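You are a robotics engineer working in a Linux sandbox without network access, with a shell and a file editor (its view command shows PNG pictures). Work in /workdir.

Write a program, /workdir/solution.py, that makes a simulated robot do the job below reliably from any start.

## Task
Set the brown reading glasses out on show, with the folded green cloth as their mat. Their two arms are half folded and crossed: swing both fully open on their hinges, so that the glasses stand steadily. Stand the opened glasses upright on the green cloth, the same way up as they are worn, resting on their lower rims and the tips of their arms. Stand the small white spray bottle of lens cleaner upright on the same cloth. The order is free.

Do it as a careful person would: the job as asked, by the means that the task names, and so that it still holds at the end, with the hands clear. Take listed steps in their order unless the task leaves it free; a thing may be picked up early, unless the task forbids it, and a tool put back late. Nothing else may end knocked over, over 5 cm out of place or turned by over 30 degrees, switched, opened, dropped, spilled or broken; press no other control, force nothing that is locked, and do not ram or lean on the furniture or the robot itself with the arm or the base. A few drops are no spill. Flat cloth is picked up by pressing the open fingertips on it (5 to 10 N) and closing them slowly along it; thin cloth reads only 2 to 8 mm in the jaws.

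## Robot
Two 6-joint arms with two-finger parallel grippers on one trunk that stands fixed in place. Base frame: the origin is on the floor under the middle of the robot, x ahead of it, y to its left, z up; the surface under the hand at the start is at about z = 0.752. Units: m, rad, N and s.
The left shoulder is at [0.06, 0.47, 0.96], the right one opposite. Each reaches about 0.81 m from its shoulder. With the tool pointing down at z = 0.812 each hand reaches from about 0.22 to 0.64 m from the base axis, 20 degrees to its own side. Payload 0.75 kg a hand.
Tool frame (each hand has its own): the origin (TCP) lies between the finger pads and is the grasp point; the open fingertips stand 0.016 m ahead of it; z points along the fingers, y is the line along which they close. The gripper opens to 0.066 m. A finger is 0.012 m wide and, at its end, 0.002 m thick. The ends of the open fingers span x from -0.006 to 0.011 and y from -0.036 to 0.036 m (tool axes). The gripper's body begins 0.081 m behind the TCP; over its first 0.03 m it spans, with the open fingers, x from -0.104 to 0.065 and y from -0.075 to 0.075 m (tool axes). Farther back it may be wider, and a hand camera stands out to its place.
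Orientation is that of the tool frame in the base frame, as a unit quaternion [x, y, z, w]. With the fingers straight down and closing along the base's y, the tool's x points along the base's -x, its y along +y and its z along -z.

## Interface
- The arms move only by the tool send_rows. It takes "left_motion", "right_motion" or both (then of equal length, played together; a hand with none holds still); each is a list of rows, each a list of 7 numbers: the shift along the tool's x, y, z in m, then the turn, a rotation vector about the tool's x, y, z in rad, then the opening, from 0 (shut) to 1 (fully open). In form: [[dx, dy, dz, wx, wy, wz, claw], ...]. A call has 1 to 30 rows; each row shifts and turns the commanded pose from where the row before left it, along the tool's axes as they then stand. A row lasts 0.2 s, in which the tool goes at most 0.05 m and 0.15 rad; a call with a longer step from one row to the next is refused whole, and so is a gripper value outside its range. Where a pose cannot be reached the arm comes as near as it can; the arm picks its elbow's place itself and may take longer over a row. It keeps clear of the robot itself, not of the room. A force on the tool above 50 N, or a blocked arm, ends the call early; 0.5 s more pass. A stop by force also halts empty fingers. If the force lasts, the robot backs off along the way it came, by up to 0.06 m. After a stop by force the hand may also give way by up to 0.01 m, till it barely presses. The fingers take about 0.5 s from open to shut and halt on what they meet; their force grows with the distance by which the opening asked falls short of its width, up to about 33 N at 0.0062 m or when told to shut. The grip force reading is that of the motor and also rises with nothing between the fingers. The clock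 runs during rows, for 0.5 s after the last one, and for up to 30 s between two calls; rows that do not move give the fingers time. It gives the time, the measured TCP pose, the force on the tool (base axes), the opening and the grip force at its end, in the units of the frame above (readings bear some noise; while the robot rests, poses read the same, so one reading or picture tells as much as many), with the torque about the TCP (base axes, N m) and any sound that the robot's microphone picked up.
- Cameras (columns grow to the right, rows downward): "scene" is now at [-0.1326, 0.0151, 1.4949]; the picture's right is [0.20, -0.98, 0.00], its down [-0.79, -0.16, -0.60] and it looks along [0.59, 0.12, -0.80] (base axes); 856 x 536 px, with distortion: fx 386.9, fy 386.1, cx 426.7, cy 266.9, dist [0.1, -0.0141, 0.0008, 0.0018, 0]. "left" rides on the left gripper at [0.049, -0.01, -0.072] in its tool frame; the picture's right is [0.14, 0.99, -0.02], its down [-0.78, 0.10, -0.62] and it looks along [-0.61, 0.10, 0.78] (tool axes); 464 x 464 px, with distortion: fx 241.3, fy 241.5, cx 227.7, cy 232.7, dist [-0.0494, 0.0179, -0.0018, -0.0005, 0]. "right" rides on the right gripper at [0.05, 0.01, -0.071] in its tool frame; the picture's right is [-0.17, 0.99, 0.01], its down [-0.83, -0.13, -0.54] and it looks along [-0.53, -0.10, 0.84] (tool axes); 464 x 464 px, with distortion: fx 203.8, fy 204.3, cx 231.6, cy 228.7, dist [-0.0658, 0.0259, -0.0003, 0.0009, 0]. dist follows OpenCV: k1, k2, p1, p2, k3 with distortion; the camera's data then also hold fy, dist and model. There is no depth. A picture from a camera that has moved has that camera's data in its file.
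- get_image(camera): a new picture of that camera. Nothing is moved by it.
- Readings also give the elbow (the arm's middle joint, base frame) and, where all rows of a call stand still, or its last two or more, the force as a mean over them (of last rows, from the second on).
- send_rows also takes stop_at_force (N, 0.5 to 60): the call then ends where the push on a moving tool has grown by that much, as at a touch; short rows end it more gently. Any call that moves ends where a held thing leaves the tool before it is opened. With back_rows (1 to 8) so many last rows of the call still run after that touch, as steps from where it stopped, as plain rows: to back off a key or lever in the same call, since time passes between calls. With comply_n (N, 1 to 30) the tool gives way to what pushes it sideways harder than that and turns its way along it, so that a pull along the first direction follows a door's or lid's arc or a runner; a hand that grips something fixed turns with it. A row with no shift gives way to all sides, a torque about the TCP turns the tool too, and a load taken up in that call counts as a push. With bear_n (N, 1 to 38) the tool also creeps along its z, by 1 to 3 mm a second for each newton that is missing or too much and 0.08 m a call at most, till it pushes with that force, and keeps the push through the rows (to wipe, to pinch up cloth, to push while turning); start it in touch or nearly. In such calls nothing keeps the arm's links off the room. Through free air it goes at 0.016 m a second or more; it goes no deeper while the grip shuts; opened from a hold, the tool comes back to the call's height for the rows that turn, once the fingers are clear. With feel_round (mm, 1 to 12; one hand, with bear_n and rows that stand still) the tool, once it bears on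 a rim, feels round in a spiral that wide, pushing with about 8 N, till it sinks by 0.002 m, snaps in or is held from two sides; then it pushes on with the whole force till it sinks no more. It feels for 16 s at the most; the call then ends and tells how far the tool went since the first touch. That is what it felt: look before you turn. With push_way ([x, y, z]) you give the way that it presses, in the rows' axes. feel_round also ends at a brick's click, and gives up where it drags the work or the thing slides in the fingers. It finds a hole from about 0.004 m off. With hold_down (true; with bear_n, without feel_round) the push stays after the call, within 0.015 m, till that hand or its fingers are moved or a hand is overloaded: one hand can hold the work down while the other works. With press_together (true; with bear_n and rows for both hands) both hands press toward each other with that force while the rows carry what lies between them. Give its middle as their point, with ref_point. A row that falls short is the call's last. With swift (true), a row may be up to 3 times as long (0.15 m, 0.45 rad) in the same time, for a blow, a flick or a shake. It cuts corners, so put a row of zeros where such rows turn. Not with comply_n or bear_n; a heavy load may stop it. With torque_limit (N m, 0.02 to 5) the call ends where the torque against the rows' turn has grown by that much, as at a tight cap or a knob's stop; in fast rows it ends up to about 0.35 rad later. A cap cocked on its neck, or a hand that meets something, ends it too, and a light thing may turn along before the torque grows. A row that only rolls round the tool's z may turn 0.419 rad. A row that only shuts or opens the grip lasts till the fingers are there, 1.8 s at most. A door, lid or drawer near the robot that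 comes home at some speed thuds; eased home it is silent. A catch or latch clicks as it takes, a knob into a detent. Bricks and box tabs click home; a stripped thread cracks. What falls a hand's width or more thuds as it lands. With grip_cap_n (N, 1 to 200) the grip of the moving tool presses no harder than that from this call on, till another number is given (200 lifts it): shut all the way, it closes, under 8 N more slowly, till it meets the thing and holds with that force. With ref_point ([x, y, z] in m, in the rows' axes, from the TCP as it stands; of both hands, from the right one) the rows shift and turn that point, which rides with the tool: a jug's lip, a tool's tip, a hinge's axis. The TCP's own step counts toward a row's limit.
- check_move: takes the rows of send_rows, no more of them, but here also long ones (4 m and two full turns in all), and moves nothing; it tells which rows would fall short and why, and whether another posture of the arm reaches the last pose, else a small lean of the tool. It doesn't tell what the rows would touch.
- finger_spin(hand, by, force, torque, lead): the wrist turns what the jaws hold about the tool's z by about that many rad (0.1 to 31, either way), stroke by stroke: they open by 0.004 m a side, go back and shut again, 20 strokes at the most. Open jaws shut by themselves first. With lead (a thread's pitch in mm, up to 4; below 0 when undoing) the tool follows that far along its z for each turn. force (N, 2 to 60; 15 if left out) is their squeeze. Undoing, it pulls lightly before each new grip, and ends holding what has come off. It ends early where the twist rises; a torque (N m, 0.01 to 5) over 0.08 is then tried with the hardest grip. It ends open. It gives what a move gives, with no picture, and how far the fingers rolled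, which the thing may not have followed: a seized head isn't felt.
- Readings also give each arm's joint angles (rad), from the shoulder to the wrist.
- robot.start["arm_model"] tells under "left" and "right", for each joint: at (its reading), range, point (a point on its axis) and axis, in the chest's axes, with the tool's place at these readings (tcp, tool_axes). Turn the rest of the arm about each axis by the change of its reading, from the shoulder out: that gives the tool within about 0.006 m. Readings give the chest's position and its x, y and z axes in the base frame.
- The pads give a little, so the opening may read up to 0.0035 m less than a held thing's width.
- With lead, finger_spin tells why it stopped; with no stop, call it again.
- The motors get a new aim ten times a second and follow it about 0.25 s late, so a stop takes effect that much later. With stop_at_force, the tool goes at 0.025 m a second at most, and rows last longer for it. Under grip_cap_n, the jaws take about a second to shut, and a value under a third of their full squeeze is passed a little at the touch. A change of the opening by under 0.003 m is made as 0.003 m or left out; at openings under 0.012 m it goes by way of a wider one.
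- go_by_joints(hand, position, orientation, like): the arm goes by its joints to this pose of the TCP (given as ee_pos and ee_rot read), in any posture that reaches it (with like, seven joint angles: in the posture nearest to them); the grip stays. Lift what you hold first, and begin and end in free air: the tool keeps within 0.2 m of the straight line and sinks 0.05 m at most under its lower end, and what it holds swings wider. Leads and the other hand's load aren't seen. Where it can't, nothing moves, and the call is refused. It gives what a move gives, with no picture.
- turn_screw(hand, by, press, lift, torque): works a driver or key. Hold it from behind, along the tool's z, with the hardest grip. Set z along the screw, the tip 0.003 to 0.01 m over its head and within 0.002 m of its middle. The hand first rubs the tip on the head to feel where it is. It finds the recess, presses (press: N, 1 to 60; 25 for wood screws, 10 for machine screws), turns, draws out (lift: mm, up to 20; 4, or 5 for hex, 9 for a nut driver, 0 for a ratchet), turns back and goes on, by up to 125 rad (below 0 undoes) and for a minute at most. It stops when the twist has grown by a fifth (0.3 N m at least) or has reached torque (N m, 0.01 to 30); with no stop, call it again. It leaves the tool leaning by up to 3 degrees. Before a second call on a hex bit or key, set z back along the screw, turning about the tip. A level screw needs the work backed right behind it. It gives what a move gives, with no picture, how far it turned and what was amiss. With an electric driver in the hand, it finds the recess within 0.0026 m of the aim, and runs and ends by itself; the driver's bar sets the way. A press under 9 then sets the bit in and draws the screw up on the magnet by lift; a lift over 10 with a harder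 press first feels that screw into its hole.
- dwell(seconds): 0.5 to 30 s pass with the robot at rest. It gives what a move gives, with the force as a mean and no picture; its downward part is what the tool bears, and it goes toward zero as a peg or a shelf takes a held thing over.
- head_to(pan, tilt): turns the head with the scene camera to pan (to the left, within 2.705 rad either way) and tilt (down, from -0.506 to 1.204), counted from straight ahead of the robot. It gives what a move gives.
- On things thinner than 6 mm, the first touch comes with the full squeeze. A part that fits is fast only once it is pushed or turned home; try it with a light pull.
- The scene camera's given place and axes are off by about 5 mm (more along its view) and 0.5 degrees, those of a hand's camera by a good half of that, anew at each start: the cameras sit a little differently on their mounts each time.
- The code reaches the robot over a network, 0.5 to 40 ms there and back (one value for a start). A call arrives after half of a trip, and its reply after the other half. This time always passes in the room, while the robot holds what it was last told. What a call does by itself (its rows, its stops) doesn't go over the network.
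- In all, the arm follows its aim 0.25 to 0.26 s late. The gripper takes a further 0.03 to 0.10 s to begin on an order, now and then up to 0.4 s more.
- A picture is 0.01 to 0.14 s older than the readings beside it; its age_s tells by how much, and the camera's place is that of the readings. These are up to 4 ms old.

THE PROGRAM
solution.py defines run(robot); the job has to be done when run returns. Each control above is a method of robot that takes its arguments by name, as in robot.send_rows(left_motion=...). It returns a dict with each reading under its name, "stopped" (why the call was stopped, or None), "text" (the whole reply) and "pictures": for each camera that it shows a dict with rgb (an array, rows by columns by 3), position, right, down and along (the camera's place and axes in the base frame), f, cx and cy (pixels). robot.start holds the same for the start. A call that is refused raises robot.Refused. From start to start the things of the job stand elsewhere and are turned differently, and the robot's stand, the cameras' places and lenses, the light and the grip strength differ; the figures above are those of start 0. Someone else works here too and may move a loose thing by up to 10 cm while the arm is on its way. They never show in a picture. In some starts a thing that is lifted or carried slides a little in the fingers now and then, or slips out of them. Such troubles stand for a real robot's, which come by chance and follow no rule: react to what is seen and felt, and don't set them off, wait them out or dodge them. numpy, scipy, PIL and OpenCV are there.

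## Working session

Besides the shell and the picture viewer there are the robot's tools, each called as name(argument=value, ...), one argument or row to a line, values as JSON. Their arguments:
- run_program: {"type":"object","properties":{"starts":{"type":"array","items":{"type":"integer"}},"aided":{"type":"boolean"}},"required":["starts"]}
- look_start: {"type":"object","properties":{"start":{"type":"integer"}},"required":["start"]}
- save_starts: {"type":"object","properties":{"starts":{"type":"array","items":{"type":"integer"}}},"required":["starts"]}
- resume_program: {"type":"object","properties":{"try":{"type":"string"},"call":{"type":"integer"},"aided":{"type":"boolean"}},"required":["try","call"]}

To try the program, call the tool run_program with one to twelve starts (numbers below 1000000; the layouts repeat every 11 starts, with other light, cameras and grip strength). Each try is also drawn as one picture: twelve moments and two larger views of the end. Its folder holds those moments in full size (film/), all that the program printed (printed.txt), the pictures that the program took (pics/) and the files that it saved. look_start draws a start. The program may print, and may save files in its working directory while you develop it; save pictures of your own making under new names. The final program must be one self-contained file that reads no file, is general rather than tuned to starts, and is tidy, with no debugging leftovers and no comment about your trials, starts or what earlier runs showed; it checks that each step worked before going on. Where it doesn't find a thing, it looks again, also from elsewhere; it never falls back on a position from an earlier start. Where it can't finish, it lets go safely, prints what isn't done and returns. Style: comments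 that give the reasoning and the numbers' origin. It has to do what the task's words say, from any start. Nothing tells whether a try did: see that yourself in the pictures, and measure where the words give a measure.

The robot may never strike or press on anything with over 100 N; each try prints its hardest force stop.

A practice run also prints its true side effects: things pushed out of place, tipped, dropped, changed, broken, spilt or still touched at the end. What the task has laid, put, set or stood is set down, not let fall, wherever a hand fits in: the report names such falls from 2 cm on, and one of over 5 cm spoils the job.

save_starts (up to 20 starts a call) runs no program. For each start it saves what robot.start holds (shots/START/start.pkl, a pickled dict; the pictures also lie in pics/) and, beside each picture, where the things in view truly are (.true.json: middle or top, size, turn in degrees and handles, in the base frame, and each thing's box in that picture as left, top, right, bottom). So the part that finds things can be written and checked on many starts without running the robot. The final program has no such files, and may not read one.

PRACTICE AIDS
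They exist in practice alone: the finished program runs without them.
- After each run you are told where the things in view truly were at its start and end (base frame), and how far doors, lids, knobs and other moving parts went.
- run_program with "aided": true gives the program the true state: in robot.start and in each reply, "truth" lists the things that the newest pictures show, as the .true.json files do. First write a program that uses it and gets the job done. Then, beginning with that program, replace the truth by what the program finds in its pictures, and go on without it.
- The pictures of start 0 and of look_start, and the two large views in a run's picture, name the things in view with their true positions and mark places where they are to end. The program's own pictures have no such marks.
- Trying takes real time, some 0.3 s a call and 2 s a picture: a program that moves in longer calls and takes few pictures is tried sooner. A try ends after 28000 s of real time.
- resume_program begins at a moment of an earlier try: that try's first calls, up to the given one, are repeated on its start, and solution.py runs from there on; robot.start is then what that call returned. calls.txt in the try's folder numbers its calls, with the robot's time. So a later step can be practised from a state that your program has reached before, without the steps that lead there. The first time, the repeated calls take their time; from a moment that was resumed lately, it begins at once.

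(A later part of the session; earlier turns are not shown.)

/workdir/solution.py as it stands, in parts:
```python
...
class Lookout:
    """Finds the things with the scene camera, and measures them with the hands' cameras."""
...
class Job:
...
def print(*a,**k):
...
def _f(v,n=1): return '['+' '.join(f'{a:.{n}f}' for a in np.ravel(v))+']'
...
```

```bash
cd /workdir && sed -n 15,45p runs/049_start350/moves.txt | cut -c1-220; sed -n 20,32p runs/049_start350/calls.txt | cut -c1-260
```

```text
18 52.7 left 17 [0.4246, 0.0193, 0.8959] [0.892, 0.543, 0.0, 1.424, -0.005, 0.668, -1.497] F [-12.8, 15.0, -0.2] gap 0.066 0.1 other 0.066
  trav 18 [0.3 -1.1 -0.4]
20 56.5 left 13 [0.4242, 0.0025, 0.8323] [1.15, 0.895, 0.0, 1.131, -0.92, 1.096, -1.346] F [-0.2, 1.8, 3.9] gap 0.066 0.1 other 0.066
  trav 20 [1.6 0.3 8.0]
22 58.1 left 3 [0.4419, 0.0086, 0.8014] [1.114, 0.97, 0.0, 1.087, -0.925, 1.065, -1.368] F [-10.1, 21.2, 5.0] gap 0.026 0.0 other 0.066
  miss 22 [0.7 1.7 -4.0]
23 59.5 left 4 [0.472, 0.0146, 0.7693] [1.061, 1.073, 0.0, 0.995, -0.937, 1.025, -1.391] F [-12.2, 20.2, 7.2] gap 0.026 0.0 other 0.066
24 60.4 left 2 [0.4725, 0.014, 0.769] [1.061, 1.075, 0.0, 0.993, -0.937, 1.023, -1.388] F [5.4, -10.6, -6.1] gap 0.026 0.1 other 0.066
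25 61.3 left 2 [0.4733, 0.014, 0.7698] [1.061, 1.075, 0.0, 0.993, -0.942, 1.023, -1.382] F [8.9, -14.3, -8.1] gap 0.026 0.0 other 0.066
26 62.3 left 2 [0.4692, 0.0166, 0.7628] [1.061, 1.073, 0.0, 1.012, -0.932, 1.012, -1.374] F [6.7, -13.3, -10.1] gap 0.026 0.0 other 0.066
27 63.0 left 1 [0.4701, 0.0142, 0.7666] [1.061, 1.073, 0.0, 0.997, -0.92, 1.019, -1.389] F [-11.4, 23.0, 7.4] gap 0.026 0.1 other 0.066
28 64.8 left 1 [0.4702, 0.0145, 0.7667] [1.061, 1.075, 0.0, 0.995, -0.92, 1.023, -1.384] F [5.9, -10.6, -1.8] gap 0.044 0.0 other 0.066
29 66.6 left 6 [0.4075, 0.003, 0.8192] [1.171, 0.911, 0.0, 1.127, -0.876, 1.127, -1.361] F [10.1, -21.6, -8.9] gap 0.044 0.1 other 0.066
30 78.0 left 13 [0.4256, 0.0178, 0.8956] [0.897, 0.553, 0.0, 1.401, -0.028, 0.691, -1.478] F [13.2, -19.7, -2.4] gap 0.066 0.0 other 0.066
  trav 30 [-0.8 -2.3 -0.3]
32 81.7 left 13 [0.4234, 0.0061, 0.8319] [1.147, 0.888, 0.0, 1.143, -0.911, 1.096, -1.354] F [-8.4, 21.3, 4.2] gap 0.066 0.2 other 0.066
  trav 32 [-0.2 1.9 7.6]
34 83.3 left 3 [0.4409, 0.0073, 0.8033] [1.117, 0.963, 0.0, 1.096, -0.932, 1.056, -1.356] F [-10.7, 18.8, 6.3] gap 0.026 0.0 other 0.066
  miss 34 [0.9 0.2 -2.4]
35 84.7 left 4 [0.4733, 0.0139, 0.7736] [1.059, 1.059, 0.0, 1.011, -0.946, 1.011, -1.382] F [-11.9, 20.8, 6.8] gap 0.026 0.0 other 0.066
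36 85.6 left 2 [0.4716, 0.0127, 0.7725] [1.061, 1.059, 0.0, 1.012, -0.942, 1.007, -1.391] F [11.4, -20.8, -7.1] gap 0.026 0.0 other 0.066
37 86.6 left 2 [0.4716, 0.0128, 0.7725] [1.061, 1.059, 0.0, 1.012, -0.942, 1.007, -1.384] F [10.0, -20.9, -7.9] gap 0.026 0.0 other 0.066
38 87.5 left 2 [0.4716, 0.0128, 0.7725] [1.061, 1.059, 0.0, 1.012, -0.942, 1.007, -1.384] F [11.2, -21.0, -7.2] gap 0.026 0.1 other 0.066
  miss 38 [0.0 -0.4 -1.7]
40 88.8 left 1 [0.4707, 0.0148, 0.7694] [1.061, 1.059, 0.0, 1.023, -0.946, 1.005, -1.375] F [2.0, -3.5, -4.4] gap 0.026 0.2 other 0.066
41 91.4 left 8 [0.4708, 0.0152, 0.7695] [1.061, 1.059, 0.0, 1.023, -0.946, 1.007, -1.375] F [-2.8, 2.8, -0.7] gap 0.0026 17.7 other 0.066
42 92.5 left 3 [0.47, 0.0176, 0.7963] [1.059, 1.0, 0.0, 1.042, -0.918, 1.037, -1.433] F [13.1, -21.9, -11.2] gap 0.0026 17.2 other 0.066
44 95.9 left 7 [0.4148, 0.0197, 0.7973] [1.091, 0.747, 0.0, 1.569, -1.23, 0.606, -1.335] F [8.2, -16.1, -10.7] gap 0.0027 16.7 other 0.066
45 101.8 right 25 [0.3972, -0.1353, 0.9239] [0.595, 0.325, 0.0, 1.684, 0.56, 0.972, -2.358] F [-11.1, -8.4, 0.5] gap 0.066 0.0 other 0.0027
  trav 45 [1.5 -1.6 0.3]
47 105.6 right 12 [0.4181, -0.0722, 0.8395] [0.531, 0.826, 0.0, 1.321, 1.021, 1.257, -2.054] F [-5.7, -2.4, 4.1] gap 0.0 25.9 other 0.0027
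20 56.5 s send_rows
21 56.5 s get_image
22 58.1 s send_rows
23 59.5 s send_rows
24 60.4 s send_rows
25 61.3 s send_rows
26 62.3 s send_rows
27 63.0 s send_rows
28 64.8 s send_rows
29 66.6 s send_rows
30 78.0 s send_rows
31 78.0 s get_image
32 81.7 s send_rows
```

```bash
cd /workdir && wc -l dev/p*.py && sed -n 1,330p dev/p6_job.py
```

```text
   158 dev/p1_kin.py
    62 dev/p2_body.py
   729 dev/p3_see.py
   153 dev/p4_arms.py
   410 dev/p5_plan.py
   541 dev/p6_job.py
  2053 total


# ---------------------------------------------------------------- finding the things

# Out of the scene camera's way: high, near the own shoulder, fingers down; the right hand also away from the shelf.
PARKED = {"left": np.array([0.1, -0.35, 1.75, 0, 1.55, 0]), "right": np.array([0.25, -0.35, 1.75, 0, 1.55, 0])}
# Side-on to the desk, one arm stands between the head and the things; it leans forward out of the way.
PARKED_ASIDE = {"left": np.array([-0.3, 0.25, 1.3, 0, 1.55, 0]), "right": np.array([0.3, 0.25, 1.3, 0, 1.55, 0])}
THINGS = (CLOTH, GLASSES, BOTTLE)
# The distance at which each fills the picture above the fingers, and a slope of sight at which its height shows.
SIGHT = {CLOTH: (0.29, 55 * DEG), GLASSES: (0.24, 55 * DEG), BOTTLE: (0.23, 42 * DEG)}
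SEARCH_SIGHT = (0.3, 55 * DEG)


class Lookout:
    """Finds the things with the scene camera, and measures them with the hands' cameras."""

    def __init__(self, arms, planner):
        self.arms, self.belief, self.planner = arms, arms.belief, planner
        self.lost = set(THINGS)

    def travel(self, hand, pose, opening=None):
        self.arms.play(hand, self.planner.swing(hand, pose, max(self.arms.gaps[hand], opening or 0)), opening)

    def park(self, *hands):
        for hand in hands:
            in_front = (SHOULDER[hand] - SHOULDER[OTHER[hand]]) @ self.planner.mat[:3, 0] > 0.6
            parked = (PARKED_ASIDE if in_front else PARKED)[hand]
            if abs(self.arms.true_joints(hand) - parked).max() > 0.15:
                self.travel(hand, tool_at(hand, parked))

    def scene_view(self):
        """A scene picture. It also tells where the desk is, which the robot may face or have at its side."""
        view = self.arms.picture("scene")
        contrast, mat = view.mat_edge(self.belief.eye(view), self.planner.desk)
        if contrast > 0.35:  # the whole edge in sight gives about 1.2
            self.planner.mat = mat
        return view

    def view_of(self, target, shape=None, hands=HANDS, prefer=None, shun=()):
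        """A picture of a point, by whichever of these hands has the best view; None if none has any."""
        if len(hands) > 1:
            hands = sorted(hands, key=lambda hand: np.linalg.norm(target - SHOULDER[hand]))
        for hand in hands:
            if len(hands) > 1:
                self.park(OTHER[hand])
            cost, pose = self.planner.viewpoint(hand, target, *SIGHT.get(shape, SEARCH_SIGHT), shape, prefer, shun)
            if np.isfinite(cost):
                self.travel(hand, pose, FULL_GAP)
                return self.arms.picture(hand)
        return None

    def can_view(self, shape, hand):
        return np.isfinite(self.planner.viewpoint(hand, self.middle(shape), *SIGHT[shape])[0])

    def middle(self, shape):
        return apply(self.planner.pose(shape), shape.MIDDLE * self.planner.size(shape))

    def see(self, shape, view, share=0.25):
        """Fit a thing where it is expected, and learn from it if at least this share of it is in plain sight."""
        fit = self.belief.match(shape, view)
        if not fit.is_plain(share) or fit.surprise > 5.5 or (shape in self.lost and not fit.is_telling()):
            return None
        self.belief.accept(shape, view, fit)
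        return fit

    def misses(self, shape, view):
        return self.belief.match(shape, view).is_absent()

    def look(self, shape, hands=HANDS, prefer=None):
        """Measure a thing from close by, and again from another side if the picture leaves a doubt."""
        tried, shown = [], None
        for _ in range(2):
            view = self.view_of(self.middle(shape), shape, hands, prefer, tried)
            if view is None:
                break
            if shape is CLOTH and shape in self.lost:
                self.turn_cloth(view)
            glimpse_will_do = shape.name in self.belief.holder or (tried and shape not in self.lost)
            fit = self.see(shape, view, 0.2 if glimpse_will_do else 0.5)
            if fit:
                shown = view
                if shape is not GLASSES or all(fit.share_seen(part) > 0.4 for part in GLASSES.SIDES):
                    break
            else:
                self.belief.loosen(shape.name, 6 * DEG, FOLDS)
            tried.append(self.belief.eye(view)[:3, 3])
        if shown is None:
            self.lose(shape)
        return shown

    def lose(self, shape):
        self.lost.add(shape)
        raise Setback(f"the {shape.name}: not where expected")

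    def turn_cloth(self, view):
        """From afar the cloth's four sides look alike; settle which is which."""
        index, merits = self.belief.at["cloth"][3], []
        self.belief.loosen("cloth", [0.002, 0.002, 1.5 * DEG, 0.01], [0, 1, 3, SIZE])
        for _ in range(4):
            merits.append(self.belief.match(CLOTH, view).support())
            self.belief.x[index] += np.pi / 2
        self.belief.x[index] += np.pi / 2 * np.argmax(merits)

    def footing(self, shape, inside):
        """Height over the desk mat, its uncertainty and that of the tilt, for a thing whose points lie so far inside the cloth."""
        if shape is CLOTH or np.max(inside) < -0.02:
            return (-0.0017 if shape is CLOTH else -0.0005), 0.001, 0.5 * DEG  # the bare wood is 2 mm under the mat
        top = self.belief["cloth"][2] + CLOTH.TOP * self.planner.size(CLOTH) - self.planner.desk
        return (top, 0.002, 3 * DEG) if np.min(inside) > 0 else (top / 2, top / 2, 5 * DEG)

    def rest(self, shape):
        """Tell the filter that a thing rests on the desk or the cloth."""
        state, at = self.belief[shape.name], self.belief.at
        inside = 0 if shape is CLOTH else self.planner.on_cloth(apply(state_pose(state), shape.balls(state)[:, :3]))
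        height, give, tilt = self.footing(shape, inside)
        lying = state[5] > 1
        resting = [height + lying * BOTTLE.RADIUS * state[6], 0, lying * np.pi / 2]
        self.belief.learn_zero(lambda x: x[at[shape.name][[2, 4, 5]]] - resting - [x[at["desk"][0]], 0, 0], [give, tilt, tilt])

    def search(self, shape, view, around=None):
        """Fits of a thing anywhere within reach on the desk, or near a point; the best first."""
        belief, eye = self.belief, self.belief.eye(view)
        step = SEARCH_STEP * (0.4 if shape is BOTTLE else 1)  # the bottle is narrow
        places = apply(self.planner.mat, np.mgrid[-0.27:0.36:step, -0.8:0.8:step, 0:1].reshape(3, -1).T + UP * self.planner.desk)
        places = places[np.min([np.linalg.norm(places - SHOULDER[hand], axis=1) for hand in HANDS], axis=0) < REACH]
        height, give, tilt = 0.0, 0.001, 0.01
        if around is not None:
            places = places[np.linalg.norm(places[:, :2] - around[:2], axis=1) < 0.15]
            height, give, _ = self.footing(shape, 0 if shape is CLOTH else self.planner.on_cloth(places))
            tilt = 0.06  # a hand's camera may still be that far off
        elif shape is not CLOTH:  # the job's things lie together; farther off are only the mat's ornaments and the wall
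            near = [belief["cloth"][:3], *self.planner.found_at.values()]
            places = places[cKDTree(near).query(places)[0] < (0.3 if shape in self.planner.found_at else 0.55)]
        like = np.r_[np.zeros(6), shape.EXTRA]
        sizes = np.multiply(shape.SIZES, self.planner.size(CLOTH) if "cloth" in belief else 1)
        sigma = np.r_[0.008, 0.008, give, 0.1, tilt, tilt, np.array(shape.EXTRA_SIGMA) / 2]
        matcher = Matcher(shape, view, eye, places)
        fits = []
        if shape.name in belief:
            like[6:], sizes = belief[shape.name][6:], [self.planner.size(shape)]
            sigma[6:] = np.maximum(sigma[6:] / 2, belief.sigma(shape.name)[6:])
            for upset in shape.mishaps(like):
                fits += matcher.search(places + UP * (height + upset[2]), upset, sizes, shape.YAWS, sigma, 3)
        fits += matcher.search(places + UP * height, like, sizes, shape.YAWS, sigma, 24)
        return sorted(fits, key=lambda fit: -fit.merit())

    def adopt(self, shape, view, fit):
        """Believe a thing to rest where a search has found it."""
        belief, name = self.belief, shape.name
        if name not in belief:
            belief.reset(name, fit.state, np.ones(len(fit.state)))
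            # Desk and things are scaled together, the glasses by some percent more.
            belief.learn_zero(lambda x: x[belief.at[name][6]] / shape.EXTRA[0] - x[belief.at["desk"]] / 0.749,
                              [0.06 if shape is GLASSES else 0.015])
        belief.reset(name, fit.state[POSE], [0.1, 0.1, 0.1, 0.3, 0.3, 0.3], POSE)
        belief.reset(name, fit.state[FOLDS], 8 * DEG, FOLDS)
        self.rest(shape)
        belief.accept(shape, view, fit, 0.1 if shape is CLOTH else 1)  # a search may mistake the cloth's sides

    def scene_fits(self, shape, aside):
        """A scene picture aimed this far to the left on the desk, and the best fits in it at three different places."""
        self.park(*HANDS)
        self.arms.turn_head(apply(self.planner.mat, [0.05, aside, self.planner.desk]))
        view, fits = self.scene_view(), []
        for fit in self.search(shape, view):
            if fit.merit() > 0.4 and all(np.linalg.norm(fit.state[:2] - other.state[:2]) > 0.025 for other in fits):
                fits.append(fit)
        return view, fits[:3]

    def leads(self, shape):
        """Pictures and fits that may show a lost thing, the likeliest first."""
        def from_close(places):
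            for place in places:
                place = np.r_[place[:2], self.planner.desk]
                view = self.view_of(place)
                for fit in self.search(shape, view, place)[:1] if view else ():
                    if fit.is_plain(0.4) and fit.is_telling():
                        yield view, fit

        if shape.name in self.belief:
            yield from from_close([self.middle(shape)])
        for aside in (0.0, 0.27):
            view, fits = self.scene_fits(shape, aside)
            yield from ((view, fit) for fit in fits)
        yield from from_close([fit.state for fit in fits])
        yield from from_close(apply(self.planner.mat, grid_of((-0.11, 0.09), (0.1, 0.3, 0.5, -0.1, -0.3), [0])))

    def find(self, shape):
        """Follow the leads until a close look bears one out."""
        if shape.name in self.belief:  # what moved the glasses may have moved their arms too
            self.belief.loosen(shape.name, 12 * DEG, FOLDS)
        for view, fit in self.leads(shape):
            before = self.belief.copy()
            self.adopt(shape, view, fit)
            try:
                self.look(shape)
            except Setback:
                self.belief.restore(before)
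                continue
            self.lost.discard(shape)
            if shape is not CLOTH:
                self.planner.found_at.setdefault(shape, self.middle(shape))
            return True
        return False


# ---------------------------------------------------------------- the job

FULLY_OPEN = 2.5 * DEG  # a fold is measured to about 0.7 degrees
GRIP_FORCE = 15  # N: holds the bridge against a push on an arm, and does not crush frame or bottle
# Along and about the tool's axes: what a held thing usually yields between two looks, and what if it slides.
CREEP = np.array([0.0015, 0.001, 0.0015, 0.025, 0.05, 0.025])
SLIDE = np.array([0.006, 0.002, 0.006, 0.1, 0.25, 0.1])


class Job:
    def __init__(self, robot):
        self.arms = Arms(robot)
        self.belief = self.arms.belief
        self.planner = Planner(self.arms)
        self.lookout = Lookout(self.arms, self.planner)
        self.spare_yaws = itertools.cycle(np.array([90, 45, 135, 0]) * DEG)  # another each time, lest a dead end repeat

    # ------------------------------------------------------------ how things stand

    def folded_arms(self, limit):
        """The arms that are not yet open. The less folded one lies on top of the other, so it comes first."""
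        folds = self.belief["glasses"][7:]
        return [int(i) + 1 for i in np.argsort(folds) if folds[i] > limit]

    def is_upright(self, shape, within):
        return self.planner.pose(shape)[2, 2] > np.cos(within)

    def stands_on_cloth(self, shape):
        return (shape.name not in self.belief.holder and self.is_upright(shape, 8 * DEG)
                and self.planner.margin(shape, self.planner.pose(shape)) > -0.003)

    def undone(self):
        if self.lookout.lost:
            return [f"the {shape.name} could not be found" for shape in THINGS if shape in self.lookout.lost]
        checks = ((not self.folded_arms(2 * FULLY_OPEN), "the glasses are not fully open"),
                  (self.stands_on_cloth(GLASSES), "the glasses do not stand on the cloth"),
                  (self.stands_on_cloth(BOTTLE), "the bottle does not stand on the cloth"))
        return [words for done, words in checks if not done]

    def measure_hold(self, shape, hand, prefer=None):
        """See with the free hand's camera how a thing sits in the other hand; gives the picture.

        Where the free hand can't get near, the holder's own camera at least shows that it is still there."""
        lookout = self.lookout
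        self.belief.slip(shape.name, SLIDE / 2)
        if shape is BOTTLE:
            self.feel_bottle(hand)
            lookout.see(shape, self.arms.picture(hand), 0.2)  # its lean shows best from close by
        if lookout.can_view(shape, OTHER[hand]):
            return lookout.look(shape, [OTHER[hand]], prefer)
        view = self.arms.picture(hand)
        if lookout.misses(shape, view):
            lookout.lose(shape)
        return view

    def feel_bottle(self, hand):
        """The jaws' opening tells whether they hold the bottle by its body, by its pump or not at all."""
        belief, size, tool = self.belief, self.planner.size(BOTTLE), self.arms.true_tool(hand)
        share = self.arms.gaps[hand] / (HELD_GAP[BOTTLE] * size)
        if share < 0.25:
            self.lookout.lose(BOTTLE)
        if share < 0.75:
            belief.slip("bottle", SLIDE * [4, 1, 5, 1, 1, 1])
            belief.learn_zero(lambda x: apply(inverse(belief.pose("bottle", self.arms, x)), tool[:3, 3])
                              - BOTTLE.PUMP * size, [0.006, 0.006, 0.012])

    # ------------------------------------------------------------ picking up and setting down

    def pick_up(self, shape, part=None):
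        arms, planner, lookout = self.arms, self.planner, self.lookout
        hand, hold = planner.choose_grasp(shape, part)
        lookout.park(OTHER[hand])
        lookout.look(shape, [hand], prefer=planner.pose(shape) @ hold)
        # Each look on the way in shows whether someone has moved the thing. In doubt, back out and look again.
        standoff = 0.07 if shape is GLASSES else 0.095
        lookout.travel(hand, backed(planner.pose(shape) @ hold, standoff), FULL_GAP)
        for again in (False, True):
            if not lookout.see(shape, arms.picture(hand)):
                lookout.lose(shape)
            arms.straight(hand, backed(planner.pose(shape) @ hold, 0.045), opening=OPEN_GAP[shape], within=0.005)
            arms.straight(hand, planner.pose(shape) @ hold, 0.012, within=0.0015)
            if again or not lookout.misses(shape, arms.picture(hand)):
                break
            arms.straight(hand, backed(arms.true_tool(hand), standoff))
            arms.grip(hand, [FULL_GAP])
        self.take(shape, hand)
        # The bottle shows in the jaws' opening; the bridge is too thin for that and has to be seen.
        if lookout.misses(shape, arms.picture(hand)) if shape is GLASSES else not self.holds_body(hand):
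            self.measure_hold(shape, hand)
        return hand

    def holds_body(self, hand):
        return abs(self.arms.gaps[hand] - HELD_GAP[BOTTLE] * self.planner.size(BOTTLE)) < 0.006

    def carry(self, shape, hand, way):
        """If the bottle slides, the fingers catch it by the pump and drag its foot; so feel for that every few steps."""
        gap = self.arms.gaps[hand]
        for leg in np.array_split(way, len(way) // 4 + 1 if shape is BOTTLE else 1):
            self.arms.follow(hand, leg)
            if self.arms.gaps[hand] < gap - 0.004:
                raise Setback(f"the {shape.name} slid in the fingers")

    def take(self, shape, hand):
        """Shut the fingers gently on a thing, which centres it and squares it up, and lift it."""
        arms, belief = self.arms, self.belief
        arms.ease(hand)
        try:
            nearing = np.linspace(arms.opening[hand], HELD_GAP[shape] + 0.006, 4)
            arms.grip(hand, [*nearing, 0, 0, 0, 0], grip_cap_n=GRIP_FORCE)
        finally:  # even if that was cut short, the fingers may hold it now
            belief.hand_over(shape.name, arms, hand)
        belief.slip(shape.name, [0.0015, 0.004, 0.0015, 0.15, 0.04, 0.15])
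        belief.loosen(shape.name, 5 * DEG, FOLDS)  # the tips of the glasses' arms drag on the desk meanwhile
        points, to_tool = shape.pinched(belief[shape.name], self.planner.hold_of(shape, hand)), inverse(arms.tools[hand])
        belief.learn_zero(lambda x: apply(to_tool @ state_pose(x[belief.at[shape.name]]), points)[:, 1],
                          [0.0007] * len(points))
        arms.follow(hand, self.planner.lift(shape, hand, self.planner.hold_of(shape, hand))[1])

    def release(self, shape, hand):
        """Open the fingers just clear of a thing. The bottle first settles while the pads still guide it."""
        arms = self.arms
        with contextlib.suppress(Setback):  # the fingers have to open whatever happens
            arms.ease(hand)
```

```bash
cd /workdir && sed -n 330,545p dev/p6_job.py
```

```text
            arms.ease(hand)
            if shape is BOTTLE:
                arms.grip(hand, [arms.opening[hand]] * 4, grip_cap_n=1)
        self.belief.hand_over(shape.name, arms, None)
        self.belief.loosen(shape.name, [0.003, 0.003, 0.005, 0.04, 0.05, 0.05])
        arms.grip(hand, np.minimum(arms.gaps[hand] + np.array([0.0035] * 6 + [0.007, 0.012]), FULL_GAP))

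    def withdraw(self, hand):
        """Back a low hand out along its fingers, opening them some more if they are round something."""
        arms, tool = self.arms, self.arms.true_tool(hand)
        if tool[2, 3] < self.planner.desk + 0.13:
            if arms.opening[hand] > 0:
                arms.grip(hand, [min(arms.opening[hand] + 0.018, FULL_GAP)])
            way = np.array(line(tool, backed(tool, 0.09), 0.015))
            arms.follow(hand, way[np.minimum.accumulate(arms.room(hand, way)) > -0.15])

    def lower(self, hand, tool, press):
        """Bring a hand straight down to a pose, on the way pressing this much deeper."""
        arms = self.arms

        def height():
            return (arms.true_tool(hand) - tool)[2, 3]

        arms.straight(hand, shifted(tool, UP * max(height(), 0.015)))
        arms.straight(hand, shifted(tool, UP * 0.013), 0.008, within=0.0015)
        deepest = shifted(tool, -UP * press)
        arms.follow(hand, line(arms.true_tool(hand), deepest, 0.004) + [deepest] * 5 + line(deepest, tool, 0.003))
        # Only the height is corrected now; a move to the side would drag the thing's foot.
        for _ in range(2):
            if height() > 0.002 or (press and height() < -0.001):
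                arms.follow(hand, [shifted(arms.true_tool(hand), -UP * height())] * 2)
        # If the hand is still high, the thing bears on something, unless the arm is at its limit.
        if height() > 0.008 and arms.met_limit():
            raise Setback(f"the {hand} hand could not be lowered")

    def bottle_tips(self, hand):
        """Whether the bottle leans between the fingers that have just let it go; on the soft cloth it would then fall."""
        self.belief.loosen("bottle", 8 * DEG, [4, 5])
        return self.lookout.see(BOTTLE, self.arms.picture(hand)) and not self.is_upright(BOTTLE, 5.5 * DEG)

    def put_down(self, shape, hand, goal, press=0.0):
        """Set a thing down, and see that it stands."""
        lookout = self.lookout
        self.lower(hand, goal @ self.planner.hold_of(shape, hand), press)
        self.release(shape, hand)
        if shape is BOTTLE and goal[2, 2] > 0.7 and self.bottle_tips(hand):
            self.take(shape, hand)
            raise Setback("the bottle would not stand")
        lookout.rest(shape)
        self.withdraw(hand)
        lookout.see(CLOTH, lookout.look(shape, [hand]), 0.4)

    def set_aside(self, shape, hand):
        """Set a held thing on the bare desk, where it can be taken with a better hold or by the other hand."""
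        self.lookout.park(OTHER[hand])
        self.planner.regrasp[shape] += REGRASP
        # A bottle that has to be laid down is best raised again from across the desk.
        chart, index = self.planner.to_spare_place(shape, hand, next(self.spare_yaws) if shape is GLASSES else 0.0)
        self.carry(shape, hand, chart.way_to(index))
        self.measure_hold(shape, hand)
        self.put_down(shape, hand, self.planner.levelled(chart.poses[index], chart.hold, -0.002))

    def stand_on_cloth(self, shape, hand):
        """If this hold is much worse for that than a new one promises to be, set the thing aside instead."""
        planner, lookout = self.planner, self.lookout
        lookout.park(OTHER[hand])
        cost, chart, index = planner.to_cloth(shape, hand, planner.hold_of(shape, hand), planner.pose(shape))
        if cost > planner.regrasp[shape] + REGRASP:
            self.set_aside(shape, hand)
            return
        self.carry(shape, hand, chart.way_to(index))
        view = self.measure_hold(shape, hand)
        if not lookout.see(CLOTH, view, 0.4):
            if lookout.can_view(CLOTH, OTHER[hand]):
                lookout.look(CLOTH, [OTHER[hand]])
            elif lookout.misses(CLOTH, view):
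                lookout.lose(CLOTH)
        self.put_down(shape, hand, planner.goals(shape)[0][index], PRESS_DEPTH[shape])

    # ------------------------------------------------------------ opening the glasses

    def open_arm(self, part, holder, beyond):
        """Swing an arm of the held glasses open with the other hand's shut fingers; False if there is no way to."""
        arms, planner, lookout, pusher = self.arms, self.planner, self.lookout, OTHER[holder]
        cost, chart, index, axes, length = planner.to_push(part, holder, planner.hold_of(GLASSES, holder), planner.pose(GLASSES))
        if cost > 3 * REGRASP:
            return False

        def path():
            return planner.pose(GLASSES) @ planner.push_path(part, axes, length, beyond)

        way = chart.way_to(index)
        if ball_gap(arm_balls(holder, way, 0.0), planner.arm_now(pusher)).min() < 0.025:
            lookout.park(pusher)
        arms.follow(holder, way)
        self.measure_hold(GLASSES, holder, prefer=path()[0])
        lookout.travel(pusher, path()[0], 0.0)
        self.belief.slip("glasses", CREEP / 2)
        view = arms.picture(pusher)
        if not lookout.see(GLASSES, view) and lookout.misses(GLASSES, view):
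            lookout.lose(GLASSES)
        _, inside, *arc, off, above = path()
        # From now on the arm may stand anywhere between its old fold and the stop.
        fold = self.belief["glasses"][SIZE + part]
        self.belief.reset("glasses", fold / 4, fold / 3 + 3 * DEG, SIZE + part)
        self.belief.loosen("glasses", 3 * DEG, FOLDS)
        arms.straight(pusher, backed(inside, 0.03), within=0.003)
        arms.straight(pusher, inside, 0.01)
        arms.follow(pusher, [pose for a, b in zip([inside] + arc, arc) for pose in line(a, b, 0.006)])
        arms.straight(pusher, arc[-1], within=0.0015)
        arms.follow(pusher, line(arc[-1], off, 0.006) + line(off, above))
        self.measure_hold(GLASSES, holder)
        return True

    def set_out_glasses(self):
        folded = self.folded_arms(FULLY_OPEN)
        holder = self.pick_up(GLASSES, folded[0] if folded else None)
        for part in folded:
            # Past the stop, the pads and the soft wrist give way; push farther only if that was not enough.
            for beyond in (0.006, 0.009):
                if part in self.folded_arms(FULLY_OPEN) and not self.open_arm(part, holder, beyond):
                    break
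            if part in self.folded_arms(2 * FULLY_OPEN):
                self.set_aside(GLASSES, holder)
                return
        self.stand_on_cloth(GLASSES, holder)

    # ------------------------------------------------------------ the whole

    def free_hands(self):
        """After a setback: get both hands empty and clear, without letting anything fall."""
        holders = {self.belief.holder[s.name][0]: s for s in THINGS if s.name in self.belief.holder}
        for hand in HANDS:
            if hand not in holders:
                self.withdraw(hand)
        for hand, shape in holders.items():
            try:
                self.lookout.lost.discard(shape)
                self.belief.slip(shape.name, SLIDE)
                self.measure_hold(shape, hand)
                self.set_aside(shape, hand)
            except Setback:
                self.lookout.lost.add(shape)
                if shape.name in self.belief.holder:
                    self.let_go(shape, hand)

    def let_go(self, shape, hand):
        """Open a hand; if anything may still be between its fingers, first bring that down to the desk."""
        arms, planner = self.arms, self.planner
        try:
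            if planner.overhang(self.lookout.middle(shape)) > 0:
                self.lookout.park(OTHER[hand])
                chart, index = planner.to_spare_place(shape, hand, 0.0)
                arms.follow(hand, chart.way_to(index))
            tool = arms.true_tool(hand)
            floor = planner.desk + (CLOTH.TOP if planner.on_cloth(tool[:3, 3]) > -0.06 else 0)
            drop = planner.pose(shape)[2, 3] - floor - 0.002
            if arms.gaps[hand] > 0.001 and drop > 0:
                arms.straight(hand, shifted(tool, -UP * drop), 0.006)
        finally:
            self.release(shape, hand)
        self.withdraw(hand)

    def next_step(self):
        """Do the next thing that is not done; True when nothing is left that can be done."""
        for shape in THINGS:
            if shape in self.lookout.lost and not self.lookout.find(shape):
                return True
        if self.folded_arms(2 * FULLY_OPEN) or not self.stands_on_cloth(GLASSES):
            # The glasses need the whole cloth; the bottle then goes between their arms.
            if self.planner.on_cloth(self.lookout.middle(BOTTLE)) > -0.04:
                self.set_aside(BOTTLE, self.pick_up(BOTTLE))
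            else:
                self.set_out_glasses()
        elif not self.stands_on_cloth(BOTTLE):
            self.stand_on_cloth(BOTTLE, self.pick_up(BOTTLE))
        else:
            self.belief.loosen("glasses", CREEP)
            self.belief.loosen("glasses", 3 * DEG, FOLDS)
            view = self.lookout.look(GLASSES)
            for shape in (CLOTH, BOTTLE):
                if not self.lookout.see(shape, view, 0.4):
                    self.lookout.look(shape)
            return not self.undone()
        return False

    def run(self):
        self.lookout.scene_view()
        upset = False
        for _ in range(24):
            try:
                if upset:
                    self.free_hands()
                upset = False
                if self.next_step():
                    break
            except Setback as setback:
                print("Setback:", setback)
                upset = True
        try:
            for shape in THINGS:
                if shape.name in self.belief.holder:
                    self.let_go(shape, self.belief.holder[shape.name][0])
            self.free_hands()
            self.lookout.park(*HANDS)
        except Setback as setback:
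            print("The hands could not be parked:", setback)
        print("Not done: " + "; ".join(self.undone()) if self.undone() else "Done.")


def run(robot):
    Job(robot).run()
```

```bash
cd /workdir && cat dev/tail.py; cat dev/build.sh; ls runs | tail -12
```

```text
# ======== development hooks (not part of the final program)
import pickle as _pk, time as _time, traceback as _tb
def _true_state(T,name):
    if name=='glasses':
        l,r=T['reading glasses left temple'],T['reading glasses right temple']
        a,b=np.array(l['pivot']),np.array(r['pivot']); D=np.linalg.norm(a-b); X=unit(a-b); Z=np.array(l['axis']); Z=unit(Z-X*(Z@X))
        R=np.c_[X,np.cross(Z,X),Z]@rot_x(1.4*DEG)
        return np.r_[pose_state(pose_of((a+b)/2-R@[0,-.3,.231]*D,R),np.zeros(6)),D,l['now']*DEG,r['now']*DEG]
    if name=='bottle':
        b=T['spray bottle']; return np.r_[b['centre'][:2],b['foot_top_z'][0],0,0,b['tilt']*DEG,max(b['size'])/.083]
    c=T['folded cleaning cloth']; k=np.array(c['corners'])[:,:2]; e1=(k[1]-k[0]+k[2]-k[3])/2; e2=(k[2]-k[1]+k[3]-k[0])/2
    if np.linalg.norm(e1)>np.linalg.norm(e2): e1,e2=e2,e1
    s=(np.linalg.norm(e1)+np.linalg.norm(e2))/(.1486+.167)
    return np.r_[k.mean(0),c['centre'][2]-.01*s,heading(e1),0,0,s]
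import builtins as _b
_trace=None; _sb=[]
def print(*a,**k):
    global _trace
    if 'file' in k: return _b.print(*a,**k)
    if _trace is None: _trace=open('trace.txt','w')
    _b.print(*a,file=_trace,flush=True); t=str(a[0])
    if '!!' in t: a=(t,str(a[1])[:260])
    if t.startswith('Setb'):
        _sb.append(1)
        if len(_sb)>5: return
    if not t.startswith((' ','#')) or '!!' in t: _b.print(*([f'@{_spy.n}'] if t.startswith('Setb') else []),*a)
def _f(v,n=1): return '['+' '.join(f'{a:.{n}f}' for a in np.ravel(v))+']'
def _fs(d,n=0):
    d=np.array(d); return _f(np.r_[d[:3]*1e3,wrap(d[3:6])/DEG,d[6]*(1e3 if len(d)>7 else 100),d[7:]/DEG],n)
class _Spy:
    def __init__(s,r): s.r=r; s.start=r.start; s.Refused=r.Refused; s.last=r.start; s.log=[]; s.cmd={}; s.lead=[]; s.truth={}; s.n=0; s.calls=open('moves.txt','w')
    def __getattr__(s,k):
        def call(**kw):
            s.n+=1; rep=getattr(s.r,k)(**kw)
            if k=='get_image':
                s.truth={t['name']:t for t in rep.get('truth') or []}; c=kw['camera']; B=_job.belief
                s.log.append(dict(cam=c,n=s.n,pic=dict(rep['pictures'][c]),truth=s.truth,belief=(B.x.copy(),B.cov.copy(),dict(B.at),dict(B.holder)),read={k:v for k,v in s.last.items() if k not in('pictures','text','truth')}))
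            elif 'left_ee_pos' in rep:
                s.last=rep
                extra=[l for l in rep['text'].split('\n') if not l.startswith(('left_','right_','time_s','chest','head','left joints','right joints','stops so far'))]  
                if extra: print(f'#{s.n} !!',extra)
                for h in HANDS:
                    T=lambda r:pose_of(r[h+'_ee_pos'],Rotation.from_quat(r[h+'_ee_rot']).as_matrix()); c=s.cmd.setdefault(h,T(s.start))
                    for row in kw.get(h+'_motion',[]): c=c@pose_of(row[:3],rot_of(row[3:6]))
                    s.cmd[h]=T(rep) if rep['stopped'] else c
                    if h+'_motion' in kw: s.lead.append((s.n,h,joints_for(h,c),joints_for(h,T(rep))))
                    if h+'_motion' in kw: print(s.n,rep['time_s'],h,len(kw[h+'_motion']),rep[h+'_ee_pos'],rep[h+'_joint angles'],'F',rep[h+'_wrist_force'],'gap',rep[h+'_finger_gap'],rep[h+'_grasp_force'],'other',rep[OTHER[h]+'_finger_gap'],file=s.calls,flush=True)
            return rep
        return call
def _wrap(cls,name,after=None):
    f=getattr(cls,name,None)
    if f is None: return
    def g(self,*a,**k):
        if after is None: print(f"#{_spy.n} t={_spy.last['time_s']:.0f} {name}",*[getattr(x,'name',x) for x in a if isinstance(x,(str,int,np.integer,Shape))])
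        r=f(self,*a,**k)
        if after: after(self,a,r)
        return r
    setattr(cls,name,g)
def _acc(B,a,r):
    sh,v=a[0],a[1]; st=np.r_[pose_state(B.pose(sh.name,v),np.zeros(6)),B[sh.name][6:]]; o='      ok '+_fs(st)
    try:
        t=_true_state(_spy.truth,sh.name); d=st-t
        if sh is CLOTH: d[3]=wrap(2*d[3])/2
        if sh is BOTTLE:
            T=_spy.truth; P=state_pose(st); d[3:6]=0; d[:3]=apply(P,UP*.0415*st[6])-T['spray bottle']['centre']; d[5]=t[5]
            if 'spray cap' in T: d[4]=np.arccos(min(1,P[:3,2]@unit(np.subtract(T['spray cap']['centre'],T['spray bottle']['centre']))))
        o+=' err '+_fs(d,1)+(' fold '+_f(t[7:]/DEG) if sh is GLASSES else '')
    except KeyError: pass
    print(o)
def _mat(B,a,f):
    print(f"   #{_spy.n} {a[1].camera[0]}:{a[0].name} sup {f.support():.2f} seen {f.share_seen():.2f} sur {f.surprise:.1f} L{f.likeness:.2f}",_f([f.support(p) for p in np.unique(f.parts)],2),'gaps',_f([a[1].gaps[h]*1e3 for h in HANDS]))
    _spy.log[-1].setdefault('fits',[]).append((a[0].name,f.state,B.eye(a[1]))); _spy.log[-1].setdefault('before',[]).append((B.x.copy(),B.cov.astype('float64'),dict(B.at),dict(B.holder)))
_wrap(Belief,'accept',_acc); _wrap(Belief,'match',_mat)
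_wrap(Lookout,'search',lambda s,a,r: print(f'   #{_spy.n} search',a[0].name,a[1].camera,[f'{f.merit():.2f}/{f.support():.2f}@'+_f(f.state[:2],2)+'L'*int(f.state[5]>1) for f in r[:3]]))
_wrap(Planner,'to_push',lambda s,a,r: print('   push',a[1],f'{r[0]:.2f}',*([] if r[2] is None else [_f(r[1].poses[r[2]][:3,3],2),round(heading(r[1].poses[r[2]][:3,0])/DEG),'z',_f(r[3][:,2],2),'x',_f(r[3][:,0],2),r[4]])))
_wrap(Planner,'to_cloth',lambda s,a,r: print('   cloth',a[1],f'{r[0]:.2f}',_f(a[2][:3,2],2),f'h{r[1].poses[-2][2,3]-s.desk:.3f}'))
_wrap(Planner,'choose_grasp',lambda s,a,r: print('   grasp',r[0],'z',_f(r[1][:3,2],2),'x',_f(r[1][:3,0],2)))
for _n in ('pick_up','open_arm','stand_on_cloth','put_down','free_hands','set_aside','let_go'): _wrap(Job,_n)
_wrap(Lookout,'find')
_wrap(Arms,'straight',lambda s,a,r: print('  miss',_spy.n,_f((s.true_tool(a[0])-a[1])[:3,3]*1e3),file=_spy.calls))
_wrap(Lookout,'travel',lambda s,a,r: print('  trav',_spy.n,_f((s.arms.true_tool(a[0])-a[1])[:3,3]*1e3),file=_spy.calls))
def run(robot):
    global _spy,_job
    _spy=_Spy(robot); t=_time.process_time()
    try: _job=Job(_spy); _job.run()
    except Exception: print(_tb.format_exc()[-900:])
    try:
        _spy.get_image(camera='scene'); T=_spy.truth; g,c,b=[_true_state(T,n) for n in ('glasses','cloth','bottle')]
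        if np.cos(c[3]-_job.belief['cloth'][3])<0: c[3]+=np.pi
        _job.belief.x[_job.belief.at['cloth']]=c
        print('TRUE feet',_f(_job.planner.on_cloth(apply(state_pose(g),GLASSES.FEET[:,:3]*g[6]))*1e3,0),'z',round((g[2]-c[2])*1e3),'tilt',_f(g[4:6]/DEG,0),'fold',_f(g[7:]/DEG),'bottle tilt',round(b[5]/DEG),'in',round(_job.planner.on_cloth(b[:3])*1e3))
    except Exception: pass
    print('cpu',round(_time.process_time()-t),'desk',round(_job.planner.desk,4),*[_f(_job.belief[h][:6]/DEG) for h in HANDS])
    for e in _spy.log: e['pic']['rgb']=cv2.imencode('.png',e['pic']['rgb'])[1]
    _pk.dump(_spy.lead,open('lead.pkl','wb')); _pk.dump(_spy.log,open('log.pkl','wb'))
#!/bin/bash
cd /workdir; cat dev/p1_kin.py dev/p2_body.py dev/p3_see.py dev/p4_arms.py dev/p5_plan.py dev/p6_job.py > solution.py
[ "$1" = final ] || cat dev/tail.py >> solution.py
python3 -c "import solution"
048_start336
048_start338
048_start340
048_start341
049_start342
049_start343
049_start344
049_start345
049_start346
049_start347
049_start348
049_start350
```

```bash
cd /workdir && cat > dev/tail_shift.py <<'EOF'

# ---- dev test: make the belief wrong, as if a thing had been moved
_rng=None; _done=set()
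def _shift(job,name):
    global _rng
    if _rng is None: _rng=np.random.default_rng(int(abs(_spy.start['left_ee_pos'][0])*1e6)+int(abs(_spy.start['right_ee_pos'][1])*1e5))
    B=job.belief; i=B.at[name]; P=job.planner
    for _ in range(200):
        r=_rng.uniform(.025,.10); a=_rng.uniform(0,6.283); d=r*np.array([np.cos(a),np.sin(a)])
        p=B.x[i[:2]]+d
        if all(np.linalg.norm(p-B[o][:2])>min(.16 if 'cloth' in (o,name) else .11,np.linalg.norm(B[name][:2]-B[o][:2])) for o in ('glasses','cloth','bottle') if o!=name and o not in B.holder): break
    B.x[i[:2]]+=d; B.x[i[3]]+=_rng.uniform(-.3,.3)
    print('SHIFT',name,_f(d*1e3,0),'at',_spy.n)
_look=Lookout.look; _pick=Job.pick_up; _soc=Job.stand_on_cloth; _in=[None]
def _pick2(self,shape,part=None):
    _in[0]=shape
    try: return _pick(self,shape,part)
    finally: _in[0]=None
def _look2(self,shape,*a,**k):
    r=_look(self,shape,*a,**k)
    if _in[0] is shape and shape.name not in _done:
        _done.add(shape.name); _shift(_job,shape.name)
    return r
def _soc2(self,shape,hand):
    if 'cloth' not in _done: _done.add('cloth'); _shift(self,'cloth')
    return _soc(self,shape,hand)
Job.pick_up=_pick2; Lookout.look=_look2; Job.stand_on_cloth=_soc2
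EOF
dev/build.sh && cat dev/tail_shift.py >> solution.py && python3 -c "import solution"
```

```text
(no output)
```

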